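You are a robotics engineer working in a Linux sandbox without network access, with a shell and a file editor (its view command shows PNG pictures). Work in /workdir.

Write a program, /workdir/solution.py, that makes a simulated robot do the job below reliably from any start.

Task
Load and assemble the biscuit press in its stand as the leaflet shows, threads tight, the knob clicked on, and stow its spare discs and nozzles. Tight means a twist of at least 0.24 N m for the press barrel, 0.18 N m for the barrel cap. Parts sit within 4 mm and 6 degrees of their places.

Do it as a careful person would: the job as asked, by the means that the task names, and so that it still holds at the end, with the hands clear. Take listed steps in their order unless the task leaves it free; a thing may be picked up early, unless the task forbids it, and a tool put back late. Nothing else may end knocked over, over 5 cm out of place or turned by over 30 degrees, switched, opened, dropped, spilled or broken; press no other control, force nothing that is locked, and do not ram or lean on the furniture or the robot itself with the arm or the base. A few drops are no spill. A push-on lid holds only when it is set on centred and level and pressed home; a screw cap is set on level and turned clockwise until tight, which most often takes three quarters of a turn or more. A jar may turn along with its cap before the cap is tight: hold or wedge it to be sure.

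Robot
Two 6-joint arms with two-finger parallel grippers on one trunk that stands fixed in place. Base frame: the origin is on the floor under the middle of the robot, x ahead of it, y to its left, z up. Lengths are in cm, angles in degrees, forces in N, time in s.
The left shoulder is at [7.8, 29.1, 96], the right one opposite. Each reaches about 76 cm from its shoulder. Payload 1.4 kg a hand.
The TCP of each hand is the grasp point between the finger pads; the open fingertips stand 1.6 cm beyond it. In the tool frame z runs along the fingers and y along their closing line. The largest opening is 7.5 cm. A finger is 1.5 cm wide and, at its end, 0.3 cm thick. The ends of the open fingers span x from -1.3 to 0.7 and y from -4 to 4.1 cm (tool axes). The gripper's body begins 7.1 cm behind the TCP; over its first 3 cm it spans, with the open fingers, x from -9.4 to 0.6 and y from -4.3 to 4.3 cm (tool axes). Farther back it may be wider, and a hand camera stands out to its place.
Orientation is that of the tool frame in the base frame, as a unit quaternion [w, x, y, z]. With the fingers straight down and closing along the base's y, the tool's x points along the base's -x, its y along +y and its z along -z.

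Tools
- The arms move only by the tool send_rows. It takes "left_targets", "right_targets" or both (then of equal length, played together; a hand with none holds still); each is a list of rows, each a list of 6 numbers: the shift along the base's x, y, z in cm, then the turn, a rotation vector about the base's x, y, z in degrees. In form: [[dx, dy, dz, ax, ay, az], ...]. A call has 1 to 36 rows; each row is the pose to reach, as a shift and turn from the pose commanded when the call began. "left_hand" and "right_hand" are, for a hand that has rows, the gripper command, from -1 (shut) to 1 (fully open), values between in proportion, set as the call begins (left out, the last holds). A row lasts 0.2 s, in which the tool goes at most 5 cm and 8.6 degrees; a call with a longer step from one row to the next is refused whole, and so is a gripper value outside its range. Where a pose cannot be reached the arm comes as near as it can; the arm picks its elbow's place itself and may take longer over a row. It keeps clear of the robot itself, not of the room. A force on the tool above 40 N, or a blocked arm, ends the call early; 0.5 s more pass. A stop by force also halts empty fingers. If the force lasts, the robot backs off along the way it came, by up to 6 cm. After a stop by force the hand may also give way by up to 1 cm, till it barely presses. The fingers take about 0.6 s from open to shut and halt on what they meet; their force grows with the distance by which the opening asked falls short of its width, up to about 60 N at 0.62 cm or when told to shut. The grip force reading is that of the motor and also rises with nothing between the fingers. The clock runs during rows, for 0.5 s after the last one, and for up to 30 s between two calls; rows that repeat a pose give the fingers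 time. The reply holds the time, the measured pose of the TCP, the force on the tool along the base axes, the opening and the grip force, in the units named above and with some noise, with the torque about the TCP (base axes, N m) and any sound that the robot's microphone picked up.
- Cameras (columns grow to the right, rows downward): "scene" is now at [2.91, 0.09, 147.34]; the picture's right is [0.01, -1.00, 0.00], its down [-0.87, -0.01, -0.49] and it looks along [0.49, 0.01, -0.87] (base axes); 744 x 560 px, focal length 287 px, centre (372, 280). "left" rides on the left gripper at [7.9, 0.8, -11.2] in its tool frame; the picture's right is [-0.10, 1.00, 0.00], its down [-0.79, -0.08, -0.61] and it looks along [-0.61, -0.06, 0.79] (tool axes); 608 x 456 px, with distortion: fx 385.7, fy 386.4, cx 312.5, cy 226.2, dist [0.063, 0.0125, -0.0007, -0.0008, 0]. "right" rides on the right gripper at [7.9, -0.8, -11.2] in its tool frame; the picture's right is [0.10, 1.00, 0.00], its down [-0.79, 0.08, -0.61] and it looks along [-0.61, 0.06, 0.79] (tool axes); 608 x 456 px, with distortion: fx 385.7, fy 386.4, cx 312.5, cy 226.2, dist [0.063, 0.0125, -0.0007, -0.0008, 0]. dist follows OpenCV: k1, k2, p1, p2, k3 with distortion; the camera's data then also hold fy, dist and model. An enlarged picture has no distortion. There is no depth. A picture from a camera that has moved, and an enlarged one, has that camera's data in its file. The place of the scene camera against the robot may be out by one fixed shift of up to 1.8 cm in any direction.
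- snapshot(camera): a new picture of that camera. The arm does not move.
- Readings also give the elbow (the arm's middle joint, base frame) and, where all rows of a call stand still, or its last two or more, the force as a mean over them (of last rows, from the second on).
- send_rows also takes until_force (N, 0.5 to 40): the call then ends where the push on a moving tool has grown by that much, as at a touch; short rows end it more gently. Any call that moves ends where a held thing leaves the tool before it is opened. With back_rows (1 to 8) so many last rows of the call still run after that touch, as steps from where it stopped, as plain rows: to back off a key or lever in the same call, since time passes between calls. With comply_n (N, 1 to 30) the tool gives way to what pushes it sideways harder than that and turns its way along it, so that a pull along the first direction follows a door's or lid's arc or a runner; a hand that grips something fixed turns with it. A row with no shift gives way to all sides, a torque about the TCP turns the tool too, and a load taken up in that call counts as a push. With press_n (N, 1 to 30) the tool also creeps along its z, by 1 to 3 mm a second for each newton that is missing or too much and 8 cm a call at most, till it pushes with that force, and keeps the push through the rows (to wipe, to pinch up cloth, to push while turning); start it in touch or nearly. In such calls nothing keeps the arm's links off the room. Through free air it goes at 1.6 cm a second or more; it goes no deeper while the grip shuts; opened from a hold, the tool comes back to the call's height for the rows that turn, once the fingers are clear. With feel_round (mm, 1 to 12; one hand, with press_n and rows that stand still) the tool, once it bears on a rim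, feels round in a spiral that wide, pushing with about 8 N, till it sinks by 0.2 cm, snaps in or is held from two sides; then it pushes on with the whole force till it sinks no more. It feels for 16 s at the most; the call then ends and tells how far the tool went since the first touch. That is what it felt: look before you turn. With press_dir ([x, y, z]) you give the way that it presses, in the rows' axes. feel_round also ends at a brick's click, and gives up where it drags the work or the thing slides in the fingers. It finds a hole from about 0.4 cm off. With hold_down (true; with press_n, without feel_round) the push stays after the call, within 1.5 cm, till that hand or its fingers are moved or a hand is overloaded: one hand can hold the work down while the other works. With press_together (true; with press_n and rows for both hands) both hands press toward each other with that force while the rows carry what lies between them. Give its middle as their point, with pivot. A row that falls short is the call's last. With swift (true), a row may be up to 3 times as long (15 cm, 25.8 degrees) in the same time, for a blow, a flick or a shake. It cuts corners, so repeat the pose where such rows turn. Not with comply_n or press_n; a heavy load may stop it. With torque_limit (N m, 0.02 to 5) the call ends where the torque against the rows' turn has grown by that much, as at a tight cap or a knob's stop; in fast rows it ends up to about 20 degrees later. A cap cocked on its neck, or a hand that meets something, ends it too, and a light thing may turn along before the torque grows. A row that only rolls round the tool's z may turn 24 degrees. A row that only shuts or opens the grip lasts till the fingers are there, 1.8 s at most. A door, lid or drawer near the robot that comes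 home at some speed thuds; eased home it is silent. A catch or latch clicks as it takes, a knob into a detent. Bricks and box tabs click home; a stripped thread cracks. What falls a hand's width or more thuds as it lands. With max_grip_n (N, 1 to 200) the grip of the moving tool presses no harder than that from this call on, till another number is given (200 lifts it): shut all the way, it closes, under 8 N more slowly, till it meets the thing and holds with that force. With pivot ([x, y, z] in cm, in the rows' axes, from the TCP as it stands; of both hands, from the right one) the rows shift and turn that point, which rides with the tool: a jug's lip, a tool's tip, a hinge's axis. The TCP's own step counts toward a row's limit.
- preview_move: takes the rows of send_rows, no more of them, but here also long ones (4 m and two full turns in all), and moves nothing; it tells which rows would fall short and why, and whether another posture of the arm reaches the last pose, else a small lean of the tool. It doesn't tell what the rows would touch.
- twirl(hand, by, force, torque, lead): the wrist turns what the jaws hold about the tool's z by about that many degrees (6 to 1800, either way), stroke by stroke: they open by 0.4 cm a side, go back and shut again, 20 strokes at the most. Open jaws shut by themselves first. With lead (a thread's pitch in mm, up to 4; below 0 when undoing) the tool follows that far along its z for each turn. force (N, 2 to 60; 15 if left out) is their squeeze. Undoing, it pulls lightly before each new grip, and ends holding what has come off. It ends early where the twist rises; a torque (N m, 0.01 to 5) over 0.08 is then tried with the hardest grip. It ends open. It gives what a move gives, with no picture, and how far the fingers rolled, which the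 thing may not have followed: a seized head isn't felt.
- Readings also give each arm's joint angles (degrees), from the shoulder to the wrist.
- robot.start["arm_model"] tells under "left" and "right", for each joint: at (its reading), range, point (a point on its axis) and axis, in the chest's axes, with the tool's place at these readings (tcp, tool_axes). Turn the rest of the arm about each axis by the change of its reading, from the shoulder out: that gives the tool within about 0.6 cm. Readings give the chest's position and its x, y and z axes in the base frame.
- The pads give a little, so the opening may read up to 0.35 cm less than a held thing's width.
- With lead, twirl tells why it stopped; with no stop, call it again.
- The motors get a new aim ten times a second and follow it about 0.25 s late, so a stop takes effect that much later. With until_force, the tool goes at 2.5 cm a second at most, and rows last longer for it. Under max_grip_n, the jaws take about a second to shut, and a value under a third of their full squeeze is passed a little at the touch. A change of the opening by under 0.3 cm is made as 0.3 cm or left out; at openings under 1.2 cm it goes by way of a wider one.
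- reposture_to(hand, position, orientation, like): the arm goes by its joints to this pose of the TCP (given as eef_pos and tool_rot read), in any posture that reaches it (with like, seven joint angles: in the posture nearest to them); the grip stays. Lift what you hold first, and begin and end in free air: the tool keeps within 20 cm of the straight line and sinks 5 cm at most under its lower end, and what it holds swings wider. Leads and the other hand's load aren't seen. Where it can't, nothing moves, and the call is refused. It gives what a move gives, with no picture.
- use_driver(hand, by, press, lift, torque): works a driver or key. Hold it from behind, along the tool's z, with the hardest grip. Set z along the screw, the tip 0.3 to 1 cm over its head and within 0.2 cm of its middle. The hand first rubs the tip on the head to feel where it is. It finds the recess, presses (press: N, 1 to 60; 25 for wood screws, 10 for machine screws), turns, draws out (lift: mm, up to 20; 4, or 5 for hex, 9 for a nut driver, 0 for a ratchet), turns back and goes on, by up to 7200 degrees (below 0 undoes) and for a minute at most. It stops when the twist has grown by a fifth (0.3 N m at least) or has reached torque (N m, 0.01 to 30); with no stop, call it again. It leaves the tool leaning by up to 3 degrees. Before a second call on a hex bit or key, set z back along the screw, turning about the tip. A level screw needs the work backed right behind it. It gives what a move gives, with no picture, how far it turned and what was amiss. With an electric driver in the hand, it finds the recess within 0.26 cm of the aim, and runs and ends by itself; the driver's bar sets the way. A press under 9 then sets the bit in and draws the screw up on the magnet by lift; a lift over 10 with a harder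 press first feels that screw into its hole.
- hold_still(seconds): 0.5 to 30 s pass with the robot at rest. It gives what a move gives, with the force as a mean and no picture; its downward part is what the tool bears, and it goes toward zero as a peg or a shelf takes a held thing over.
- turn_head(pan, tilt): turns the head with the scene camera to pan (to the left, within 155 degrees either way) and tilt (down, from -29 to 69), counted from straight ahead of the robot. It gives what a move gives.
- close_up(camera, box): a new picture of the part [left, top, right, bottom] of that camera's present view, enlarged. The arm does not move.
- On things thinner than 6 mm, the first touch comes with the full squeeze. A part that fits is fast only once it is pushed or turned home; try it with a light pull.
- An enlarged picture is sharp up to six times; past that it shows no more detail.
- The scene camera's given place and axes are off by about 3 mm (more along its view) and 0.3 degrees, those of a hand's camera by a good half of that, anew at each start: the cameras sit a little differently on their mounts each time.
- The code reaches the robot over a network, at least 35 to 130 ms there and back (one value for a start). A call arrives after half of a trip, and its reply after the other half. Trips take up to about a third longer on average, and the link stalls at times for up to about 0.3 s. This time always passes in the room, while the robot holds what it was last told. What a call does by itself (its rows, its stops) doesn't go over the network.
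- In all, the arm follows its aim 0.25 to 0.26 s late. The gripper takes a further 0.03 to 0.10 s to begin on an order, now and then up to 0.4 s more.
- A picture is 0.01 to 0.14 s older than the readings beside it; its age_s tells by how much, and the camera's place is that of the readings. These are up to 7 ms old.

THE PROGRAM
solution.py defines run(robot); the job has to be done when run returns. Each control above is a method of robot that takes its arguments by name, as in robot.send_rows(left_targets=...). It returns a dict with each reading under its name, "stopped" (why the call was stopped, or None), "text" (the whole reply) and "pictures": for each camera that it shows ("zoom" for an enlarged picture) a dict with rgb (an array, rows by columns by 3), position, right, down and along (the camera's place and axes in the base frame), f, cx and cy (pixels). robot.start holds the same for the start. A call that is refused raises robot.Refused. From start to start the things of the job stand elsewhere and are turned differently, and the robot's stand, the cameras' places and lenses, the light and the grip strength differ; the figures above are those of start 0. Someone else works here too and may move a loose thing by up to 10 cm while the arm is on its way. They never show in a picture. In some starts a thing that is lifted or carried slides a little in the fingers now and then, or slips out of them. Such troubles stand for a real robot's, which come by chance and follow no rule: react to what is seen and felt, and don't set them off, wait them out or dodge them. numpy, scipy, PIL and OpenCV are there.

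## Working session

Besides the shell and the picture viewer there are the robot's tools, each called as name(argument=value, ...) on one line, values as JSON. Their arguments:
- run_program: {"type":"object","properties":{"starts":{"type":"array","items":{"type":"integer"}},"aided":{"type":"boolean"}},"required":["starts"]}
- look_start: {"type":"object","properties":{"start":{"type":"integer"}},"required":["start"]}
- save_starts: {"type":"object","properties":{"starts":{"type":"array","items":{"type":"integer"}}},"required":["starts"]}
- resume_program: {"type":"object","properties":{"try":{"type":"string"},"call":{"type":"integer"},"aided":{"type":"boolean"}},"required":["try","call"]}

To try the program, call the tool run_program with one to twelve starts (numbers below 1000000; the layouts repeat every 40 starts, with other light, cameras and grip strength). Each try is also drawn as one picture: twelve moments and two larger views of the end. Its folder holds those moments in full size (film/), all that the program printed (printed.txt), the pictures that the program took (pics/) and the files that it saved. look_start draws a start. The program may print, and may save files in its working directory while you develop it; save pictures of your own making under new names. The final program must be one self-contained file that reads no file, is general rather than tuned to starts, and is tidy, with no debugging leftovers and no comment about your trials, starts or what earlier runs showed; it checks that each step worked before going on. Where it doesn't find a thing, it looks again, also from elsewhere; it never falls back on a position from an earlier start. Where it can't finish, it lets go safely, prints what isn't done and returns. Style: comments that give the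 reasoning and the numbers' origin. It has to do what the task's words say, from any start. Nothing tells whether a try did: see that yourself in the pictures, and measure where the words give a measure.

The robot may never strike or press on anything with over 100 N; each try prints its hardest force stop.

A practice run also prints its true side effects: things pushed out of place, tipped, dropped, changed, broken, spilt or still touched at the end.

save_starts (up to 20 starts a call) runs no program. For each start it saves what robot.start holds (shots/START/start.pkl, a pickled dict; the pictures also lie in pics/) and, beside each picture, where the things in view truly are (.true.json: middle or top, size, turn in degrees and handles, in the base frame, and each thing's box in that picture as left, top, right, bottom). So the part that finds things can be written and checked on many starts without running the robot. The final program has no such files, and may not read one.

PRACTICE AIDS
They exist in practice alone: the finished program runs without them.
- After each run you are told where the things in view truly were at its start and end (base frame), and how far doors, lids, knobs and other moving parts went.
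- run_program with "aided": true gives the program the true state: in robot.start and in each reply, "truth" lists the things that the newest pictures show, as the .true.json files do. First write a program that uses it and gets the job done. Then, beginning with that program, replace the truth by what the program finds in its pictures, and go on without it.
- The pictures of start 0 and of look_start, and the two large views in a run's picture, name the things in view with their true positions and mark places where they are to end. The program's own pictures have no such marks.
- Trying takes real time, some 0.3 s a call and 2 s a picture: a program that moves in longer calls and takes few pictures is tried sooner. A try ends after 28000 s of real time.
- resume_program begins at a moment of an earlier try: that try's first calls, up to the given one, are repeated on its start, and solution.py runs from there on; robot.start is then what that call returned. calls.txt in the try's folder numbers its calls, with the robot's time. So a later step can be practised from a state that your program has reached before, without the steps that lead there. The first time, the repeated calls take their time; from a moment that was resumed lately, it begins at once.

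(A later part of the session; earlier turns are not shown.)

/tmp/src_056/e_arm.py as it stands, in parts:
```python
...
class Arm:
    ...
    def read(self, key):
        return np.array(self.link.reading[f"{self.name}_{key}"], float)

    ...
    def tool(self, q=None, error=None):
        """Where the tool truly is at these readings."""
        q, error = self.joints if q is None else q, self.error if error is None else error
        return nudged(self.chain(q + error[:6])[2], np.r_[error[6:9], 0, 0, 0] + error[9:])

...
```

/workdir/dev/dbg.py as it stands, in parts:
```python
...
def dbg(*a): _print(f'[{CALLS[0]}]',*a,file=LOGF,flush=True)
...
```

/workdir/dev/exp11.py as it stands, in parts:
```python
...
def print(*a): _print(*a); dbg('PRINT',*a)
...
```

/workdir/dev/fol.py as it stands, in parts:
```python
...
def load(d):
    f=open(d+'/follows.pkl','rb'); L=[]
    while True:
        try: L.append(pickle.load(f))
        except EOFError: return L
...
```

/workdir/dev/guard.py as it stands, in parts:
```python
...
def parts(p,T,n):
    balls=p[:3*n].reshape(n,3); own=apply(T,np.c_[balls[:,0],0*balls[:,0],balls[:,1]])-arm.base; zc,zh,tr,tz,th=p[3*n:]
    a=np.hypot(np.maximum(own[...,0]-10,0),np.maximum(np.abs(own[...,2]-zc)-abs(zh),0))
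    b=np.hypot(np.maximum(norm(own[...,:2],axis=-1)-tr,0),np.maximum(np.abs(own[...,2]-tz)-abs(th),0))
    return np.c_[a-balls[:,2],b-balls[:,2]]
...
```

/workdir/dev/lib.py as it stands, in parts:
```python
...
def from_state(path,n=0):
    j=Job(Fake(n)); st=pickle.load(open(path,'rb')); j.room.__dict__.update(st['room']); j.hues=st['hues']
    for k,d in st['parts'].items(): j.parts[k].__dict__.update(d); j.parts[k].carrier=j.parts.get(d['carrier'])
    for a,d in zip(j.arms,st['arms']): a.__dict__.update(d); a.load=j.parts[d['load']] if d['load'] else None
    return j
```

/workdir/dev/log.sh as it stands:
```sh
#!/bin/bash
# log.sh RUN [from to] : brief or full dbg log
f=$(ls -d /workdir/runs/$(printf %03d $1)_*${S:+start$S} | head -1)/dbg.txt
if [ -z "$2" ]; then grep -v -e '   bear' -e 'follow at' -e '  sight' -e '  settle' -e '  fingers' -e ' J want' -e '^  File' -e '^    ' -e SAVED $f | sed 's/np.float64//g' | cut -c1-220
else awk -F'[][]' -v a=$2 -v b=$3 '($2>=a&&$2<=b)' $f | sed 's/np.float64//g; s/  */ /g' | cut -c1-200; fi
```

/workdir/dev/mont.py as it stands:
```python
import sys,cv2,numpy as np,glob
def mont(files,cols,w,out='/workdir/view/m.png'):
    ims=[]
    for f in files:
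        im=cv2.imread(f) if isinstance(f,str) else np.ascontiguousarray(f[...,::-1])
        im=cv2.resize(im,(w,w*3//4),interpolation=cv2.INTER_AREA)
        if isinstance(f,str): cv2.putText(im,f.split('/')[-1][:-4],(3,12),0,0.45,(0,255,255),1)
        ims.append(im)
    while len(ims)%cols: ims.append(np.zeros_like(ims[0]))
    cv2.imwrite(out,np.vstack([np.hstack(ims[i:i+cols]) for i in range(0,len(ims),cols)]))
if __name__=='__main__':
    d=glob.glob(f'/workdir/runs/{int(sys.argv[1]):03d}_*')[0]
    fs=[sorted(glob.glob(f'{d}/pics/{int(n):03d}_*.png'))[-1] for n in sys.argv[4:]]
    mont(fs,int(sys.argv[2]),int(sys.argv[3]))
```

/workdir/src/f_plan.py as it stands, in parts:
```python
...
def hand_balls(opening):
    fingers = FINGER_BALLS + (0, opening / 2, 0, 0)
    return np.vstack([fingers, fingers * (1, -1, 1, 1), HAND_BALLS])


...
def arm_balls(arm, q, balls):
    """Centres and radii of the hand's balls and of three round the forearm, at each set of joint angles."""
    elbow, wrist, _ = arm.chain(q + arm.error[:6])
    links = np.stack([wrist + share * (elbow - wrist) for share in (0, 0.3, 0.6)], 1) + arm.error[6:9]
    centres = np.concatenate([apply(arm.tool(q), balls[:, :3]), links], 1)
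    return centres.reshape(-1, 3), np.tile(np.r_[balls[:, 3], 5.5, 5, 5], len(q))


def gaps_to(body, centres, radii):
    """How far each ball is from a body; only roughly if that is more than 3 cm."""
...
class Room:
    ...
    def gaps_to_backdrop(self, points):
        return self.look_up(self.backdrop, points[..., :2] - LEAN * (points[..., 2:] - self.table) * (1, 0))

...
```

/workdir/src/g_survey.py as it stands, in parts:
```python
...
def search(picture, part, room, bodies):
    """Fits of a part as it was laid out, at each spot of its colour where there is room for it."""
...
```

View /workdir/view/m.png

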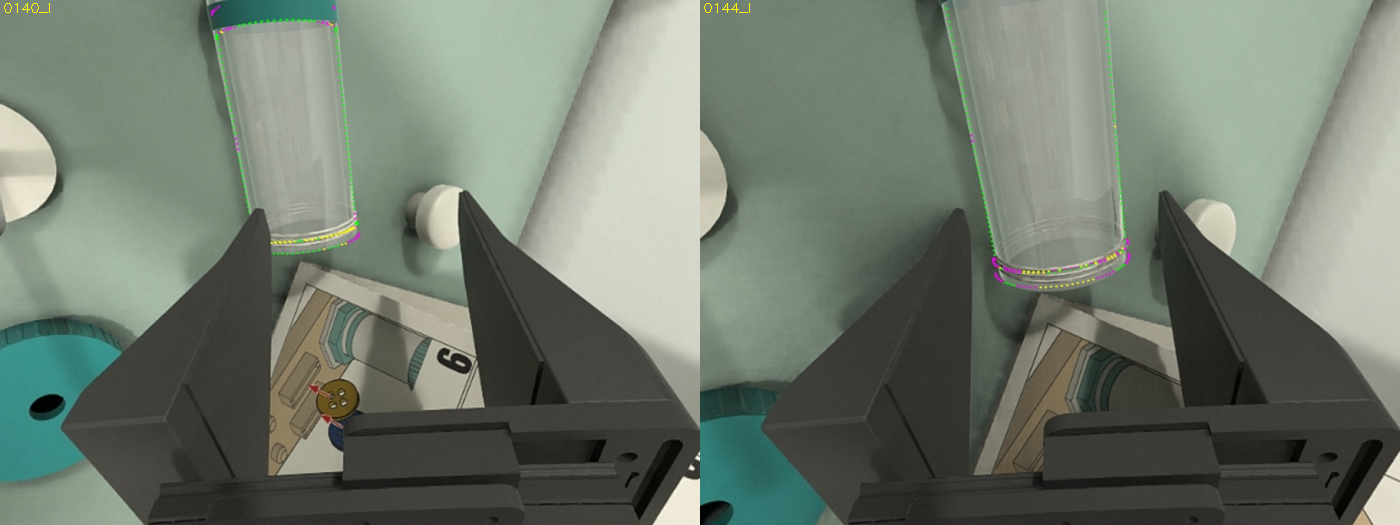

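```bash
cd /workdir; cat dev/lib.py | head -80; d=$(ls -d runs/056_*start33); ls $d; cat src/f_plan.py
```

```text
import glob,pickle,sys,time,json
for _f in sorted(glob.glob('/workdir/src/[a-z]_*.py')): exec(compile(open(_f).read(),_f,'exec'))
sys.path.insert(0,'/workdir/dev')
from mont import mont
np.set_printoptions(precision=2,suppress=True,linewidth=200)
exec(open('/workdir/dev/draw.py').read())
class Fake:
    def __init__(s,n): s.start=pickle.load(open(f'/workdir/shots/{n}/start.pkl','rb'))
def load_log(n): return pickle.load(open(glob.glob(f'/workdir/runs/{n:03d}_*')[0]+'/log.pkl','rb'))
def load_fit(path):
    d=pickle.load(open(path,'rb')); run=path.split('/ov/')[0]; n=int(path.split('/')[-1][:4])
    fs=[f'{run}/ov/{n:04d}.png']
    shot=dict(d['shot'],rgb=cv2.imread(fs[0])[...,::-1].copy()); pic=Picture(shot,d['hue']); pic.pose=d['start'][0]
    def body(nm,T,held):
        b=Body(finger_solids(d['opening']),T) if nm=='hand' else make_parts()[nm]; b.pose=T; b.held=held; return b
    C=np.linalg.inv(d['prior'])
    return d,Fit(pic,body(d['name'],d['start'][1],d['held']),C[6:,6:],[body(*o) for o in d['others']],C[:6,:6])
def layout(n):
    T={}
    for c in ('scene','left','right'):
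        for t in json.load(open(f'/workdir/shots/{n}/pics/000_{c}.true.json'))['things']:
            T[(t['name'],tuple(t['centre']))]=t
    return list(T.values())
def stand_of(n):
    t=[t for t in layout(n) if t['name']=='press stand']
    return upright((*t[0]['centre'][:2],73),t[0]['yaw']) if t else None
def from_state(path,n=0):
    j=Job(Fake(n)); st=pickle.load(open(path,'rb')); j.room.__dict__.update(st['room']); j.hues=st['hues']
    for k,d in st['parts'].items(): j.parts[k].__dict__.update(d); j.parts[k].carrier=j.parts.get(d['carrier'])
    for a,d in zip(j.arms,st['arms']): a.__dict__.update(d); a.load=j.parts[d['load']] if d['load'] else None
    return j
calls.txt
dbg.txt
end.png
film
film.png
follows.pkl
ov
pics
printed.txt
solution.py
state_118.pkl
state_19.pkl
state_298.pkl
state_49.pkl

# ---------------------------------------------------------------------------
# Planning: how to hold a part, and how to get there without touching anything.
# ---------------------------------------------------------------------------

# Balls (x, y, z, radius) that cover the hand in the tool frame, with a margin on all but the fingers.
FINGER_BALLS = np.array([(0.55, 0.14, 1.45, 0.16), (-0.6, 0.14, 1.45, 0.16), (0.45, 0.2, 0.6, 0.25), (-1.2, 0.2, 0.6, 0.25),
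                         (0.35, 0.3, -0.6, 0.35), (-2.0, 0.3, -0.6, 0.35), (0.1, 0.7, -2.4, 0.7), (-2.8, 0.6, -2.4, 0.7),
                         (-0.3, 1.1, -4.8, 1.1), (-2.4, 1.0, -4.8, 1.1), (-4.5, 0.9, -4.8, 1.1)])
HAND_BALLS = np.array([(x, y, -8.9, 2.6) for x in (-7.7, -4.4, -1.1) for y in (-2.8, 0, 2.8)]
                      + [(x, y, -7.4, 1.0) for x in (-9.2, 0.4) for y in (-4.2, 4.2)]
                      + [(-4.4, 0, -13, 4.5), (-4.4, 0, -18, 5.0), (8.4, 0, -12.2, 2.9), (5.2, 0, -13, 1.8), (2, 0, -13.3, 1.8)])
# The robot's mounting plate overhangs the table. Its front edge, underside and top, as preview_move shows them:
PLATE_EDGE, PLATE_BOTTOM, PLATE_TOP = 16.0, 79.5, 85.5
LEAN = 0.5      # the leaflets lean back by this much for each cm of height


def drawn_up(tool, height):
    """A tool pose raised by so much: straight up or, near the robot, along the fingers and out from under its plate."""
    along = tool[..., :3, 2] / np.minimum(tool[..., 2:3, 2], -0.7)
    return pose(height * np.where(tool[..., :1, 3] < PLATE_EDGE + 8, along, Z)) @ tool


def gaps_to_robot(points, shoulder):
    """How far points are from the robot's plate and from one of its shoulders."""
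    to_plate = np.hypot(np.maximum(points[..., 0] - PLATE_EDGE, 0), points[..., 2] - points[..., 2].clip(PLATE_BOTTOM, PLATE_TOP))
    local = points - shoulder
    to_shoulder = np.hypot(np.maximum(norm(local[..., :2], axis=-1) - 6.3, 0), local[..., 2] - local[..., 2].clip(-10, 2))
    return np.minimum(to_plate, to_shoulder)


def hand_balls(opening):
    fingers = FINGER_BALLS + (0, opening / 2, 0, 0)
    return np.vstack([fingers, fingers * (1, -1, 1, 1), HAND_BALLS])


def load_balls(part, hold):
    """Balls round the corners of a part that sits at pose hold in the tool frame."""
    corners = np.vstack([solid.corners[::2] for solid in part.solids] + [Z * part.height / 2])
    return np.c_[apply(hold, corners), np.full(len(corners), 0.05)]


def arm_balls(arm, q, balls):
    """Centres and radii of the hand's balls and of three round the forearm, at each set of joint angles."""
    elbow, wrist, _ = arm.chain(q + arm.error[:6])
    links = np.stack([wrist + share * (elbow - wrist) for share in (0, 0.3, 0.6)], 1) + arm.error[6:9]
    centres = np.concatenate([apply(arm.tool(q), balls[:, :3]), links], 1)
    return centres.reshape(-1, 3), np.tile(np.r_[balls[:, 3], 5.5, 5, 5], len(q))


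def gaps_to(body, centres, radii):
    """How far each ball is from a body; only roughly if that is more than 3 cm."""
    local = apply(inv(body.pose), centres)
    gaps = norm(np.maximum(np.maximum(body.corners.min(0) - local, local - body.corners.max(0)), 0), axis=1) - radii
    near = np.flatnonzero(gaps < 3)
    if len(near):
        exact = np.min([(local[near] @ s.planes[:, :3].T - s.planes[:, 3]).max(1) for s in body.solids], axis=0)
        gaps[near] = np.maximum(exact - radii[near], np.where(gaps[near] > -radii[near], gaps[near], -np.inf))
    return gaps


class Room:
    """Everything a hand has to keep clear of."""
    CELL, CORNER, SHAPE = 0.5, np.array([5.0, -75.0]), (190, 320)       # a map of the table top

    def __init__(self, parts):
        self.parts, self.table = parts, None
        self.backdrop = np.full(self.SHAPE, 50.0)       # distance to the foot of the leaflets and the wall
        self.bare = np.zeros(self.SHAPE)                # distance to the nearest spot that is not bare table
        self.beyond = np.zeros(self.SHAPE)              # distance beyond the table's edge
        self.busy = {}                                  # balls round an arm that stays at its work, by arm

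    def look_up(self, chart, xy):
        cells = ((xy - self.CORNER) / self.CELL + 0.5).astype(int)
        return chart[np.clip(cells[..., 0], 0, self.SHAPE[0] - 1), np.clip(cells[..., 1], 0, self.SHAPE[1] - 1)]

    def bodies(self, *left_out):
        return [p for p in self.parts.values() if p.pose is not None and not p.held and p not in left_out]

    def gaps_to_backdrop(self, points):
        return self.look_up(self.backdrop, points[..., :2] - LEAN * (points[..., 2:] - self.table) * (1, 0))

    def open_view(self, arm, tools, points):
        """By how many degrees the lines of sight from a hand's camera to points pass the robot and the leaflets."""
        eyes = (tools @ arm.mount)[..., None, :3, 3]
        sights = np.linspace(0.05, 0.7, 9)[:, None] * (points[..., None, :] - eyes)
        gaps = np.minimum(gaps_to_robot(eyes + sights, arm.base), self.gaps_to_backdrop(eyes + sights))
        return np.degrees(gaps / norm(sights, axis=-1)).min(-1)

    def clearance(self, arm, q, balls, bodies):
        """The least gap between the arm, at each set of joint angles, and the room."""
        centres, radii = arm_balls(arm, q, balls)
        gaps = np.minimum(centres[:, 2] - self.table, self.gaps_to_backdrop(centres)) - radii
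        for body in bodies + [part.ghost for part in self.parts.values() if part.ghost]:
            gaps = np.minimum(gaps, gaps_to(body, centres, radii))
        for other in self.busy.keys() - {arm}:
            gaps = np.minimum(gaps, (cdist(centres, self.busy[other][0]) - self.busy[other][1]).min(1) - radii)
        gaps = gaps.reshape(len(q), -1).min(1)
        # The robot keeps 0.5 cm between the hand and its own plate and shoulder, and judges that by the joints' aims.
        for joints in (q + DRAG[0] * (0, 1, 1, 0, 0, 0), q + arm.error[:6]):
            own = gaps_to_robot(apply(arm.chain(joints)[2], balls[:, :3]), arm.base) - balls[:, 3]
            gaps = np.minimum(gaps, (own.min(1) - 0.6) / 2)
        return gaps

    def cost(self, arm, poses, balls, bodies, margin=0.6):
        """How awkward each tool pose is: inf if out of reach or colliding, else from 0 up."""
        q = arm.solve(poses.reshape(-1, 4, 4))
        slack = np.nan_to_num(np.minimum(q - LOWEST, HIGHEST - q), nan=-1.0)
        slack[:, 2] -= 22       # near full stretch the elbow has to turn far for the smallest move
        cost, fine = np.full(len(q), np.inf), slack.min(1) > 3
        if fine.any():
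            gap = self.clearance(arm, q[fine], balls, bodies)
            low = apply(poses.reshape(-1, 4, 4)[fine], HAND_BALLS[:, :3])[..., 2] - HAND_BALLS[:, 3] - self.table
            cost[fine] = (np.where(gap > 0, 0, np.inf) + (np.clip(1 - gap / margin, 0, 1)) ** 2
                          + np.clip(1 - low.min(1) / 4, 0, 1) * 2      # things of other jobs are up to 4 cm high
                          + (np.clip(1 - slack[fine] / (15, 15, 30, 12, 15, 15), 0, 1) ** 2).sum(1) * 2)
        return cost.reshape(poses.shape[:-2])

    def route(self, arm, goal, balls, bodies):
        """Joint angles that lead to goal clear of the room: straight, or over one or two points higher up."""
        start, scale = arm.joints, np.array([1, 1, 0.8, 0.5, 0.4, 0.25])
        at_ends = self.clearance(arm, np.array([start, goal]), balls, bodies)

        def passable(points):
            q = np.vstack([np.linspace(a, b, int(np.abs((b - a) * scale).max() / 1.5) + 2) for a, b in zip(points, points[1:])])
            way = np.r_[0, np.cumsum(norm(np.diff(arm.chain(q)[2][:, :3, 3], axis=0), axis=1))]
            needed = np.minimum(1.5, np.minimum(at_ends[0] + 0.25 * way, at_ends[1] + 0.25 * (way[-1] - way)) - 0.2)
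            return (self.clearance(arm, q, balls, bodies) > needed).all()

        if passable([start, goal]):
            return [goal]
        random = np.random.default_rng(0)
        for size in (0.5, 1, 2):
            shares = random.uniform(-0.1, 1.1, (60, 1)).clip(0, 1)
            vias = start + shares * (goal - start) + size * random.normal((0, -10, -2, 4, 0, 0), (7, 8, 10, 12, 8, 14), (60, 6))
            vias = np.vstack([vias] + [arm.solve(lifted(arm.tool(q), size * h)) for q in (start, goal) for h in (4, 7, 10)])
            vias = vias[((vias > LOWEST + (2, 2, 22, 2, 2, 2)) & (vias < HIGHEST - 2)).all(1)]
            vias = vias[self.clearance(arm, vias, balls, bodies) > 1.5] if len(vias) else vias
            firsts = [v for v in vias if passable([start, v, v])]
            options = [[v] for v in firsts] + [[v, w] for v in firsts[-12:] for w in vias[-12:]]
            options.sort(key=lambda o: norm(np.diff([start, *o, goal], axis=0) * scale, axis=1).sum() + 10 * len(o))
            for option in options:
                if passable([start, *option, goal]):
                    return [*option, goal]
        return None


def rim_grips(part, tilt, anywhere=False):
    """Tool poses in a part's frame that close across its axis, tilted about the closing line by up to so
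    many degrees from straight down its axis. Returns them, a cost that prefers deep grips, and the opening."""
    R = about(2, 90) @ about(1, np.arange(-tilt, tilt + 1, 7.5)) @ DOWN        # closing along x, across the ring's flats
    grips, costs = [], []
    for height in part.grips if anywhere else [part.grip]:
        for share in (1, 0.6, 0.3) if part.reach > 0.5 else (1,):
            # The pads widen backward, so the middle of a deep grip lies behind the TCP.
            grips.append(pose(Z * height + R @ (np.array([0.3, 0, 1]) * part.reach * share - TIP), R))
            costs.append(np.full(len(R), 3 * (1 - share) + (height != part.grip)))
    return np.concatenate(grips), np.concatenate(costs), part.width


def flat_grips(disc):
    """Tool poses in a disc's frame that take it by its rim off a flat top, with the fingertips' lowest corners on that top."""
    tilts = np.arange(-45, 46, 7.5)
    R = about(2, 90) @ about(1, tilts) @ DOWN
    corners = apply(pose(R=R), TIP_CORNERS)
    # The less the fingers tilt, the more of their ends' width is low enough to touch the rim.
    shift = np.clip(np.abs(tilts) / 45, 0, 1)[:, None] * 0.8 * (corners[np.arange(len(R)), corners[..., 2].argmin(1)] - R @ TIP) + R @ TIP
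    shift[:, 2] = corners[..., 2].min(1) - 0.08
    return pose(-shift, R), (tilts / 30) ** 2, disc.width


def face_grips(disc):
    """Tool poses in a disc's frame that pinch it by its faces, the tips 0.3 cm short of its centre."""
    R = np.array([about(1, -90) @ about(2, turn) for turn in (90, -90)])
    return pose(Z * disc.grip - R @ (TIP + 0.3 * Z), R), np.zeros(2), disc.height


def likenesses(part):
    """The turns after which a part is the same: about its axis and, if it is two-sided, end over end."""
    spins = upright((0, 0, 0), np.arange(0, 360, part.period or 10))
    return np.concatenate([spins, spins @ part.end_over_end]) if part.two_sided else spins
```

```bash
cd /workdir; d=$(ls -d runs/056_*start33); python3 - <<EOF
exec(open('dev/lib.py').read())
j=from_state('$d/state_118.pkl',33 if glob.glob('shots/33') else 0)
d=pickle.load(open('$d/ov/0144_0.pkl','rb'))
for t in d['truth']: print(t['name'],t['centre'],t['tilt'],t.get('size'))
for o in d['others']: print(o[0],o[1][:3,3])
a=j.arms[0]; q=np.array([19.5,51.2,96.7,23.4,131.3,-32.8])
print('tool',a.tool(q)[:3,3],'z axis',a.tool(q)[:3,2],'y',a.tool(q)[:3,1])
c,r=arm_balls(a,q[None],hand_balls(6.4))
for n,p in j.parts.items():
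    if p.pose is not None: 
        g=gaps_to(p,c,r); print(n,p.middle,g.min().round(2),g.argmin())
print('table',(c[:,2]-r).min()-j.room.table,'backdrop',(j.room.gaps_to_backdrop(c)-r).min(), (j.room.gaps_to_backdrop(c)-r).argmin())
EOF
cat $d/printed.txt
```

```text
press stand [36.9, 2.4, 74.9] 0 [21.0, 9.5, 3.8]
six-sided end ring [36.0, 8.0, 76.0] 0 [5.6, 6.5, 1.6]
pattern disc [36.0, 8.0, 75.8] 0 [4.4, 4.4, 0.4]
pattern disc [40.0, -20.9, 76.4] 93 [4.4, 4.4, 0.4]
pattern disc [35.6, -21.3, 76.4] 93 [4.4, 4.4, 0.4]
chilled dough roll [23.5, 14.1, 75.9] 0 [3.5, 3.5, 5.0]
plunger [37.6, 26.5, 77.6] 0 [3.8, 3.8, 9.2]
piping nozzle [32.1, 18.6, 74.9] 0 [2.5, 2.4, 3.8]
piping nozzle [29.8, -16.2, 74.9] 0 [2.5, 2.4, 3.8]
press barrel [45.9, 31.8, 75.2] 90 [4.5, 4.5, 10.0]
barrel cap [41.0, 18.9, 73.7] 0 [5.4, 5.4, 1.5]
plunger knob [57.0, 30.5, 74.4] 0 [3.6, 3.6, 2.9]
leaflet [58.7, 4.6, 86.3] 0 [42.0, 19.3, 26.5]
saucer [23.5, 14.1, 73.6] 0 [8.4, 8.2, 1.1]
pineapple biscuit [28.2, 53.6, 74.5] 0 [3.0, 3.0, 2.1]
tub lid [41.0, 59.5, 74.7] 0 [17.5, 12.5, 3.5]
plunger [36.56 26.94 73.42]
knob [55.93 30.84 73.43]
hand [46.19 28.52 77.59]
tool [46.57 28.56 77.11] z axis [ 0.39  0.57 -0.72] y [0.61 0.42 0.66]
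stand [35.74  2.76 75.33] 6.02 25
drying block [ 36.35 -17.38  74.78] 23.64 36
saucer [22.34 14.63 73.98] 14.68 28
ring [34.78  8.51 76.46] 8.14 25
cap [39.92 19.31 74.18] 1.6 20
barrel [42.14 40.04 76.1 ] 5.86 0
dough [22.33 14.63 76.25] 15.68 37
plunger [36.55 26.95 78.02] 1.97 37
knob [55.93 30.84 74.88] 4.74 1
red disc [34.78  8.48 76.23] 9.59 25
blue disc [ 34.31 -21.05  76.79] 31.58 36
yellow disc [ 38.72 -20.65  76.77] 30.46 36
first nozzle [ 28.56 -15.93  75.33] 29.69 36
second nozzle [31.01 18.98 75.33] 8.23 28
table 0.14588503432564437 backdrop -1.0 32
At the red disc: the red disc is not seen in its place.
At the barrel: the barrel is not where it was.
At the barrel: the left hand does not get where it should.
At the dough: the left arm was stopped: stopped in row 7 (left hand): the held thing left the tool; the commanded pose is now the measured one.
At the dough: the fingers did not close on the dough.
At the dough: the fingers did not close on the dough.
At the dough: the fingers did not close on the dough.
At the dough: the fingers did not close on the dough.
At the dough: the fingers did not close on the dough.
Not done: dough, plunger, cap, knob, blue disc, yellow disc, first nozzle, second nozzle.
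```

```bash
cd /workdir; python3 - <<'EOF'
import glob,re
n=0
for f in sorted(glob.glob('runs/0[45]*/dbg.txt')):
    if int(f[5:8])<46: continue
    L=open(f).read().split('\n')
    for i,l in enumerate(L):
        m=re.match(r'\[(\d+)\]\s+sight (.*?) (True|False) sc ([\d.]+) \S+ col ([\d.]+) seen (\d+)',l)
        if m and m.group(2)!='stand' and i+2<len(L) and 'settle' in L[i+1]:
            nxt=[x for x in L[i+2:i+14] if 'fingers' in x or 'sight' in x]
            if nxt and re.search(r'fingers (0|2.7|2.8) ->',nxt[0]):
                n+=1
                if m.group(3)=='False': print(f[5:-8],m.groups(),nxt[0][:50])
print(n)
EOF
```

```text
050_start19 ('417', 'knob', 'False', '0.03', '0.45', '14') [418]   fingers 0 -> 3.45 22.6
050_start31 ('454', 'knob', 'False', '0.18', '0.90', '23') [457]   fingers 0 -> 3.5 26.6
052_start1 ('192', 'barrel', 'False', '0.22', '0.50', '53') [195]   fingers 0 -> 4.46 22.4
052_start7 ('513', 'plunger', 'False', '0.15', '0.42', '32') [521]   fingers 0 -> 0.0 43.7
128
```

```bash
cd /workdir; S=22 dev/log.sh 56 | grep -n -i -B12 -A14 "PRINT At the knob" | cut -c1-200; cat src/c_vision.py | sed -n 150,326p
```

```text
64-[518] support 4.24 0.0s
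65-[532] lower 0.16141329258331893 0.1s
66-[533] support 2.48 0.0s
67-[548] lower 0.100258817674856 0.0s
68-[549] support 2.93 0.0s
69-[566] lower 0.1997244068122086 0.1s
70-[567] support 3.41 0.0s
71-[592] lower 0.3550631679130305 0.1s
72-[593] support 1.89 0.0s
73-[597] seated? knob (array([ 0.58, -0.24,  0.51]), (2.5)) 
74-[600] seated? knob None 
75-[602] seated? knob (array([ 0.42, -0.3 ,  0.48]), (0.6)) 
76:[602] PRINT At the knob: the knob is not seen in its place.
77-[609]   fallen knob 5s [((0.33), (0.33), [59.0, 9.8, 75.4], 92), ((0.3), (0.46), [61.1, -29.0, 75.4], 159), ((0.29), (0.29), [59.1, 9.4, 75.1], 55)]
78-[609]   fallen knob 6s [((0.2), (0.29), [30.5, 46.6, 75.2], 133), ((0.18), (0.26), [30.4, 52.2, 75.6], 90), ((0.18), (0.25), [29.9, 52.0, 76.0], 112)]
79-[609]   fallen knob 9s [((0.3), (0.35), [57.8, -10.8, 77.4], 92), ((0.29), (0.3), [63.6, -31.7, 75.9], 100), ((0.28), (0.31), [60.7, -28.8, 75.8], 159)]
80-[609]   fallen knob 8s [((0.22), (0.22), [39.2, 41.7, 75.2], 59), ((0.21), (0.22), [39.2, 41.7, 75.2], 65), ((0.19), (0.37), [47.3, -1.0, 93.1], 133)]
81-[609] look_round {'stand': [49, -7, 75], 'drying': [51, -27, 75], 'saucer': [35, 9, 74], 'knob': None, 'blue d': [48, -30, 77], 'yellow': [53, -31, 77], 'first ': [34, -32, 75], 'second': [34, -2, 
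82-[612] seated? knob None 
83-[614] seated? knob (array([ 0.28, -0.56,  0.05]), (3.7)) 
84-[619]   fallen knob 15s [((0.39), (0.41), [61.3, -29.4, 74.3], 143), ((0.29), (0.38), [60.9, -20.1, 74.4], 157), ((0.27), (0.35), [57.5, -7.9, 77.1], 157)]
85-[627]   fallen knob 13s [((0.62), (0.62), [48.2, -1.4, 91.6], 21), ((0.62), (0.62), [48.1, -1.4, 91.6], 21), ((0.61), (0.61), [48.1, -1.4, 91.6], 21)]
86-[631] SEEK knob [[48.0, -1.0, 91.0], [48.0, -1.0, 91.0], [48.0, -1.0, 91.0]] -> ([48.2, -1.2, 91.7], 'tilt', 20, 'hd', -37) 29s r knob[48.2, -1.9, 91.2]y45t21
87-[631] find_missing [] 29.4s
88-[646] take ('right', (1.6), 'tilt', (30.0)) 0.4s
89-[666] lower 0.011681491850097814 0.0s
90-[667] support -0.26 0.0s
            to_middle = solid.middle - eye
            near = np.flatnonzero(to_middle @ to_middle - (local @ to_middle) ** 2 < solid.radius ** 2)
            if len(near):
                distance, facing = solid.hit(eye, local[near])
                wins = distance < depth[near]
                near = near[wins]
                depth[near], owner[near], material[near] = distance[wins], index, solid.material
                normal[near] = facing[wins] @ T[:3, :3].T
    return depth, owner, material, normal


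class Outline:
    """The visible edge points of the first placed body, with the material on either side of each."""

    def __init__(self, picture, placed, most=600):
        solids, T = placed[0]
        spacing = max(4 * norm(T[:3, 3]) / picture.focal[0], 0.12)
        points, tangents, smooth = edge_samples(solids, inv(T)[:3, 3], spacing)
        points, tangents = apply(T, points), tangents @ T[:3, :3].T
        pixels = picture.project(points)
        keep = (points[:, 2] > 3) & (pixels > 5).all(1) & (pixels < picture.size - 6).all(1)
        self.framed = keep.mean()
        points, tangents, smooth, pixels = points[keep], tangents[keep], smooth[keep], pixels[keep]
        across = unit(np.cross(points, tangents))
        normals = unit(picture.project(points + 0.01 * across) - pixels)
        along = unit(picture.project(points + 0.01 * tangents) - pixels)
        normals = unit(normals - along * (normals * along).sum(1, keepdims=True))

        # One ray to each point tells whether it is in sight; one to either side what borders on it.
        reach, offset = norm(points, axis=1), 1.6 / picture.focal[0]
        rays = unit(np.vstack([unit(points) + side * offset * across for side in (-1, 1, 0)]))
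        depth, owner, material, facing = (a.reshape(3, len(points), *a.shape[1:]) for a in cast(placed, rays))
        in_sight = depth[2] > reach - 0.08
        covered = (depth[:2] < reach - np.where(owner[:2] == 0, np.where(smooth, 2.0, 0.8), 0.15)).any(0)
        own = (owner[:2] == 0) & (depth[:2] < reach + 0.8)
        crease = ((facing[0] * facing[1]).sum(1) < 0.7) | ~own.all(0) | (material[0] != material[1])
        keep = np.flatnonzero(in_sight & ~covered & own.any(0) & crease)
        self.length = len(keep) * spacing
        keep = keep[np.linspace(0, len(keep) - 1, min(most, len(keep))).astype(int)]
        self.points, self.pixels, self.normals, self.material = points[keep], pixels[keep], normals[keep], material[:2, keep]
        # A mere change of shading is a weaker clue than a change of colour.
        self.weight = np.where(self.material[0] == self.material[1], 0.4, 1.0)

    def colour_match(self, picture, pixels):
        """How well the colours beside the given places (points x trials x 2) suit each edge point."""
        match = np.ones(pixels.shape[:2], np.float32)
        for first, second in set(zip(*self.material)):
            rows = (self.material[0] == first) & (self.material[1] == second)
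            for side, this, other in ((-1, first, second), (1, second, first)):
                beside = pixels[rows] + 2.2 * side * self.normals[rows, None]
                if this and (this, other) != ("glass", "thread"):
                    match[rows] *= 0.15 + 0.85 * sample(picture.likeness(this), beside)
                elif other not in ("mirror", "hollow", "glass"):
                    match[rows] *= 1 - 0.7 * sample(picture.likeness(other), beside)
        return match

    def contrast(self, picture, pixels):
        """Strength of the picture's edge across the outline at the given places; 1 is a faint edge."""
        n = self.normals[:, None]
        t = n[..., ::-1] * (1, -1)
        step = sum(sample(picture.rgb, pixels + 0.7 * n + k * t) - sample(picture.rgb, pixels - 0.7 * n + k * t)
                   for k in (-1.5, 0, 1.5))
        return norm(step, axis=2) / (0.1 * sample(picture.rgb, pixels).mean(2) + 5)

    def candidates(self, picture, window):
        """Up to three edges of the picture along each point's normal: their offsets and merits."""
        offsets = np.arange(-window, window + 0.1, 0.5)
        pixels = self.pixels[:, None] + offsets[:, None] * self.normals[:, None]
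        strength = self.contrast(picture, pixels)
        before, here, after = strength[:, :-2], strength[:, 1:-1], strength[:, 2:]
        merit = ((here > before) & (here >= after)) * here ** 2 / (1 + here ** 2) * self.colour_match(picture, pixels[:, 1:-1])
        exact = offsets[1:-1] + 0.25 * (before - after) / np.minimum(before - 2 * here + after, -1e-6)
        best = np.argsort(-merit, axis=1)[:, :3]
        return np.take_along_axis(exact, best, 1), np.take_along_axis(merit, best, 1)

    def best_shift(self, picture, radius):
        """The shift of the whole outline (pixels) at which it suits the picture best, and how well."""
        shift = np.zeros(2)
        for span, pitch in ((radius, max(2.5, radius / 20)), (2, 1.0)):
            grid = np.arange(-span, span + 0.1, pitch)
            shifts = shift + np.stack(np.meshgrid(grid, grid), -1).reshape(-1, 2)
            pixels = self.pixels[:, None] + shifts
            strength = self.contrast(picture, pixels) ** 2
            merit = self.weight @ (strength / (1 + strength) * self.colour_match(picture, pixels))
            shift = shifts[np.argmax(merit)]
        return shift, merit.max() / self.weight.sum()


class Fit:
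    """The most likely poses of a body and of the camera, given a picture and how sure both were before.
    score: the share of the body's visible outline that the picture bears out; evenness: how the outline's worse half
    compares with that; seen: the outline's length in cm; framed: the share of the body that lies within the picture."""

    def __init__(self, picture, body, covariance, others, camera_covariance=EXACT):
        self.picture, self.body, self.others, self.start = picture, body, others, (picture.pose, body.pose)
        self.prior = self.information = np.linalg.inv(block_diag(camera_covariance, covariance))
        self.state, self.score, self.evenness, self.seen, self.framed = np.zeros(12), 0.0, 0.0, 0.0, 0.0

    @property
    def camera(self):
        return nudged(self.start[0], self.state[:6])

    @property
    def camera_covariance(self):
        return np.linalg.inv(self.information)[:6, :6]

    @property
    def pose(self):
        return nudged(self.start[1], self.state[6:])

    def placed(self):
        views = inv(self.camera), inv(self.start[0])
        return [(b.solids, views[b.held] @ T) for b, T in [(self.body, self.pose)] + [(b, b.pose) for b in self.others]]

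    def jacobian(self, picture, P, directions):
        """Pixels that each point moves along its direction for a unit change of the state."""
        R = self.camera[:3, :3]
        pull = picture.focal[0] / P[:, 2:] * np.c_[directions, -(directions * P[:, :2]).sum(1) / P[:, 2]]
        arms = P, P - apply(inv(self.camera), self.pose[:3, 3])
        camera, body = (np.c_[pull @ R.T, np.radians(np.cross(arm, pull) @ R.T)] for arm in arms)
        return np.c_[-camera, body]

    def slide(self, reach):
        """Slides the whole outline up to reach (cm) across the picture to where it suits best."""
        picture = self.picture.coarse(self.body)
        outline = Outline(picture, self.placed(), 110)
        if len(outline.points) >= 8:
            shift, self.score = outline.best_shift(picture, reach * picture.focal[0] / outline.points[:, 2].mean())
            J = np.array([self.jacobian(picture, outline.points, np.tile(d, (len(outline.points), 1))).mean(0) for d in np.eye(2)])
            self.state += np.linalg.solve(self.prior + J.T @ J, J.T @ shift - self.prior @ self.state)
        return self

    def refine(self):
        coarse = self.picture.coarse(self.body)
        for picture, window, widths in ((coarse, 8, (4, 3, 2, 1.5)), (coarse, 4, (2, 1.5, 1)),
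                                        (self.picture, 6, (3, 2, 1.5, 1)), (self.picture, 3, (1, 0.7, 0.7, 0.6))):
            outline = Outline(picture, self.placed())
            self.score, self.seen, self.framed = 0.0, outline.length, outline.framed
            if len(outline.points) < 8:
                break
            J, change = self.jacobian(picture, outline.points, outline.normals), np.zeros(12)
            offsets, merits = outline.candidates(picture, window)
            for width in widths:
                vote = merits * np.exp(-0.5 * ((offsets - (J @ change)[:, None]) / width) ** 2)
                share = vote / (vote.sum(1, keepdims=True) + 0.15)
                trust = share.sum(1) * outline.weight / max(width, 1.0) ** 2
                target = (share * offsets).sum(1) / (share.sum(1) + 1e-9)
                self.information = self.prior + J.T @ (J * trust[:, None])
                change = np.linalg.solve(self.information, J.T @ (trust * target) - self.prior @ self.state)
            self.state += change
            support = (merits * (np.abs(offsets - (J @ change)[:, None]) < 1.3)).max(1)
            self.score = support @ outline.weight / outline.weight.sum()
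            centred = outline.pixels - outline.pixels.mean(0)
            halves = np.array_split(np.argsort(centred @ np.linalg.svd(centred, full_matrices=False)[2][0]), 2)
            self.evenness = min(np.average(support[half], weights=outline.weight[half]) for half in halves) / (self.score + 1e-6)
        self.score *= np.sqrt(self.colour_share(0))
        return self

    def colour_share(self, index):
        """How well the colours suit the body within its outline (index 0), or bare table around it (index -1)."""
        placed = self.placed()
        pixels = self.picture.project(apply(placed[0][1], self.body.corners))
        margin = 0.2 * np.ptp(pixels, axis=0) * (index < 0)
        low, high = np.clip([pixels.min(0) - margin, pixels.max(0) + margin], 0, self.picture.size - 1)
        grid = np.stack(np.meshgrid(*np.linspace(low, high, 22).T), -1).reshape(-1, 2)
        _, owner, material, _ = cast(placed, self.picture.rays(grid))
        like = [sample(self.picture.likeness(m or "table"), grid[None, (owner == index) & (material == m)])[0]
                for m in set(material[owner == index]) - {"glass", "thread"}]
        return np.concatenate(like + [np.full(12, 0.6)]).mean()     # a few pixels alone tell little


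def track(picture, body, covariance, others, reach, camera_covariance=EXACT, if_moved=None):
    """Fits a body where it is thought to be and, in case it has moved, up to reach (cm) from there.
    The second fit can be caught by a shadow or a print, so it has to be clearly the better one to count."""
    near = Fit(picture, body, covariance, others, camera_covariance).refine()
    far = Fit(picture, body, covariance if if_moved is None else if_moved, others, camera_covariance).slide(reach).refine()
    return far if far.score > (1.4 if body.held else 1.15) * near.score + 0.01 else near
```

```bash
cd /workdir; S=22 dev/log.sh 56 455 597 | grep -v 'follow at' | cut -c1-170 | head -90
```

```text
[455] fingers 0 -> 5.21 43.4
[456] bear 12.0 z 87.14 lag 0.19 F [-3.4 -3.7 11.4] M [0.23 0.11 0.08]
[456] stroke (140.0, (0.009999999999999995)) 0.0s
[458] fingers 6.6000000000000005 -> 6.59 0.0
[460] sight stand True sc 0.79 0.79/0.79 col 0.85 seen 22 cam [ 0.02 -0.02 0.02 0.07 -0. -0. ] body [-0.05 0.01 -0. -0. -0. 0.04]
[467] settle 7 calls, miss [0.32 0.23 0.27] [ 0.52 -0.91 -0.01]
[468] fingers 0 -> 5.28 43.0
[469] TEXT send_rows stopped in row 22 (right hand): the torque grew by the amount asked; the commanded pose is now the measured one ["right joints allow a turn about the
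[471] bear 12.0 z 86.87 lag 2.16 F [-3.5 -4.7 11.3] M [ 0.26 -0.12 0.46]
[471] stroke ((108.82649790870192), (0.385)) 0.0s
[473] fingers 6.6000000000000005 -> 6.59 0.1
[476] sight stand True sc 0.80 0.80/0.80 col 0.94 seen 183 cam [-0.31 0.23 -0.33 -0.51 -0.64 0.06] body [ 0.09 -0.08 0. 0. 0. -0.14]
[476] sight cap True sc 0.76 0.76/0.77 col 0.92 seen 28 cam [-0.01 -0. 0. 0. 0. 0. ] body [ 0.04 -0. -0.08 -0.09 0.33 0.04]
[476] seated? cap (array([ 0.05, -0. , -0.08]), (0.3)) 
[476] DONE cap t=983 el cap[47.8, -1.6, 85.8]y-7t0
[476] SAVED cap
[478] find_missing [] 0.0s
[479] fingers 5.6 -> 5.6 0.0
[482] sight knob True sc 0.65 0.44/0.65 col 0.93 seen 13 cam [ 0.03 -0. 0.08 0.05 -0.02 -0. ] body [-0.51 0.15 -0. -0.03 0.01 -0.34]
[483] settle 1 calls, miss [ 0.08 -0.03 -0.13] [-0.12 -0.2 0.17]
[485] sight knob True sc 0.53 0.53/0.53 col 0.92 seen 15 cam [ 0. 0.03 0.09 0.01 0.02 -0.01] body [-0.03 -0.08 -0.01 -0. -0.03 0.15]
[486] settle 1 calls, miss [0.05 0.05 0. ] [ 0.35 -0.22 0.15]
[487] fingers 0.0 -> 3.46 21.9
[488] take ('left', (1.2), 'tilt', (23.0)) 0.4s
[490] sight stand True sc 0.85 0.85/0.85 col 0.94 seen 148 cam [-0.04 -0.04 -0.14 -0.21 0.16 -0.07] body [ 0.03 0.03 0. 0. -0. -0. ]
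[490] sight plunger True sc 0.52 0.52/0.50 col 0.79 seen 12 cam [-0. 0.06 -0. -0.02 -0.01 -0. ] body [-0. -0.02 -0. 0.51 0.18 -0.01]
[490] sight_load knob True sc 0.53 0.53/0.55 col 0.73 seen 12 cam [ 0. 0. -0. 0. -0. -0.] body [-0.08 -0.04 0.04 -0.56 2.39 -0.01]
[494] settle 3 calls, miss [-0.01 -0.1 0.17] [ 0.03 -0.57 -0.02]
[495] sight stand True sc 0.84 0.84/0.84 col 0.94 seen 141 cam [-0.01 0.02 -0.16 -0.03 0.15 -0.03] body [ 0.04 -0. 0. 0. -0. 0.01]
[495] sight plunger False sc 0.00 0.00/0.00 col 0.60 seen 0 cam [0. 0. 0. 0. 0. 0.] body [0. 0. 0. 0. 0. 0.]
[495] sight_load knob True sc 0.59 0.59/0.60 col 0.73 seen 11 cam [ 0. -0. -0. -0. -0. 0.] body [-0.03 -0. 0.01 -0.17 0.9 -0. ]
[501] settle 6 calls, miss [-0.01 0.05 -0.16] [-0.15 0.27 -0.01]
[508] settle 7 calls, miss [-0.01 0.09 -0.01] [0.14 0.02 0.04]
[517] lower 0.16109326083879694 0.1s
[518] support 4.24 0.0s
[523] settle 4 calls, miss [ 0.01 -0.04 -0.04] [-0.18 0.02 0.1 ]
[532] lower 0.16141329258331893 0.1s
[533] support 2.48 0.0s
[541] settle 7 calls, miss [-0.08 0.06 0. ] [-0.2 0.08 -0.09]
[548] lower 0.100258817674856 0.0s
[549] support 2.93 0.0s
[557] settle 7 calls, miss [ 0.11 0.02 -0.23] [-0.01 -0.11 -0.06]
[566] lower 0.1997244068122086 0.1s
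[567] support 3.41 0.0s
[570] sight stand True sc 0.86 0.86/0.86 col 0.94 seen 150 cam [-0.13 -0.09 0. 0. -0.25 -0.09] body [ 0.03 0.04 0. -0. 0. 0.02]
[570] sight plunger True sc 0.48 0.48/0.50 col 0.82 seen 13 cam [ 0.02 0.05 -0. 0.01 -0.02 -0.01] body [-0.01 -0.02 0. -0.18 0.18 -0. ]
[570] sight_load knob True sc 0.55 0.55/0.57 col 0.73 seen 11 cam [ 0. -0. 0. -0. -0. 0.] body [-0.02 -0. -0.01 -0.05 0.55 -0. ]
[572] settle 1 calls, miss [-0.07 -0. -0.08] [ 0.12 -0.03 -0.08]
[573] sight stand True sc 0.85 0.85/0.84 col 0.94 seen 133 cam [ 0.06 0.09 -0.1 -0.01 0.1 0.07] body [-0.02 -0.05 0. 0. -0. -0.1 ]
[573] sight plunger False sc 0.00 0.00/0.00 col 0.60 seen 0 cam [0. 0. 0. 0. 0. 0.] body [0. 0. 0. 0. 0. 0.]
[573] sight_load knob True sc 0.59 0.59/0.60 col 0.74 seen 11 cam [ 0. -0. 0. -0. -0. 0.] body [-0.01 0. -0. -0.06 0.34 -0.01]
[576] settle 3 calls, miss [-0.05 0.04 0.15] [-0.15 0. 0.01]
[582] settle 6 calls, miss [-0. 0.03 -0.06] [0.09 0.16 0.03]
[592] lower 0.3550631679130305 0.1s
[593] support 1.89 0.0s
[594] fingers 4.4 -> 4.45 0.0
[597] sight stand True sc 0.84 0.84/0.84 col 0.91 seen 105 cam [ 0.02 0.04 0.04 -0.05 0.05 0.03] body [-0. -0.02 -0. 0. -0. -0.07]
[597] sight knob True sc 0.55 0.55/0.57 col 0.80 seen 14 cam [-0.11 0.06 -0.02 -0.06 -0.11 0.01] body [ 0.49 -0.26 0.52 -0.7 2.37 -0.01]
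[597] seated? knob (array([ 0.58, -0.24, 0.51]), (2.5)) 
```

```bash
cd /workdir; python3 - <<'EOF'
import glob,re
for f in sorted(glob.glob('runs/0[45]*/dbg.txt')):
    if int(f[5:8])<44: continue
    L=open(f).read().split('\n'); out=[]
    for i,l in enumerate(L):
        m=re.match(r'\[(\d+)\] support (\S+)',l)
        if m:
            lo=[x for x in L[i-3:i] if '] lower' in x][-1].split()[2]
            out.append(f'({float(lo):.2f},{float(m.group(2)):.1f})')
        if 'seated? knob' in l and out: out.append(re.sub(r'np.float64|array|\s+',' ',l.split('knob')[1]).replace('  ',' '))
    if out: print(f[5:-8],' '.join(out))
EOF
```

```text
056_start17 (-0.03,0.1)  ( ([0.01, 0.03, 0.05]), (2.1)) 
056_start20 (-0.01,1.1)  ( ([-0.02, 0.04, -0.09]), (1.2)) 
056_start22 (0.16,4.2) (0.16,2.5) (0.10,2.9) (0.20,3.4) (0.36,1.9)  ( ([ 0.58, -0.24, 0.51]), (2.5))   None   ( ([ 0.42, -0.3 , 0.48]), (0.6))   None   ( ([ 0.28, -0.56, 0.05]), (3.7))  (0.01,-0.3)  ( ([ 0.17, 0.03, -0.25]), (1.9)) 
```

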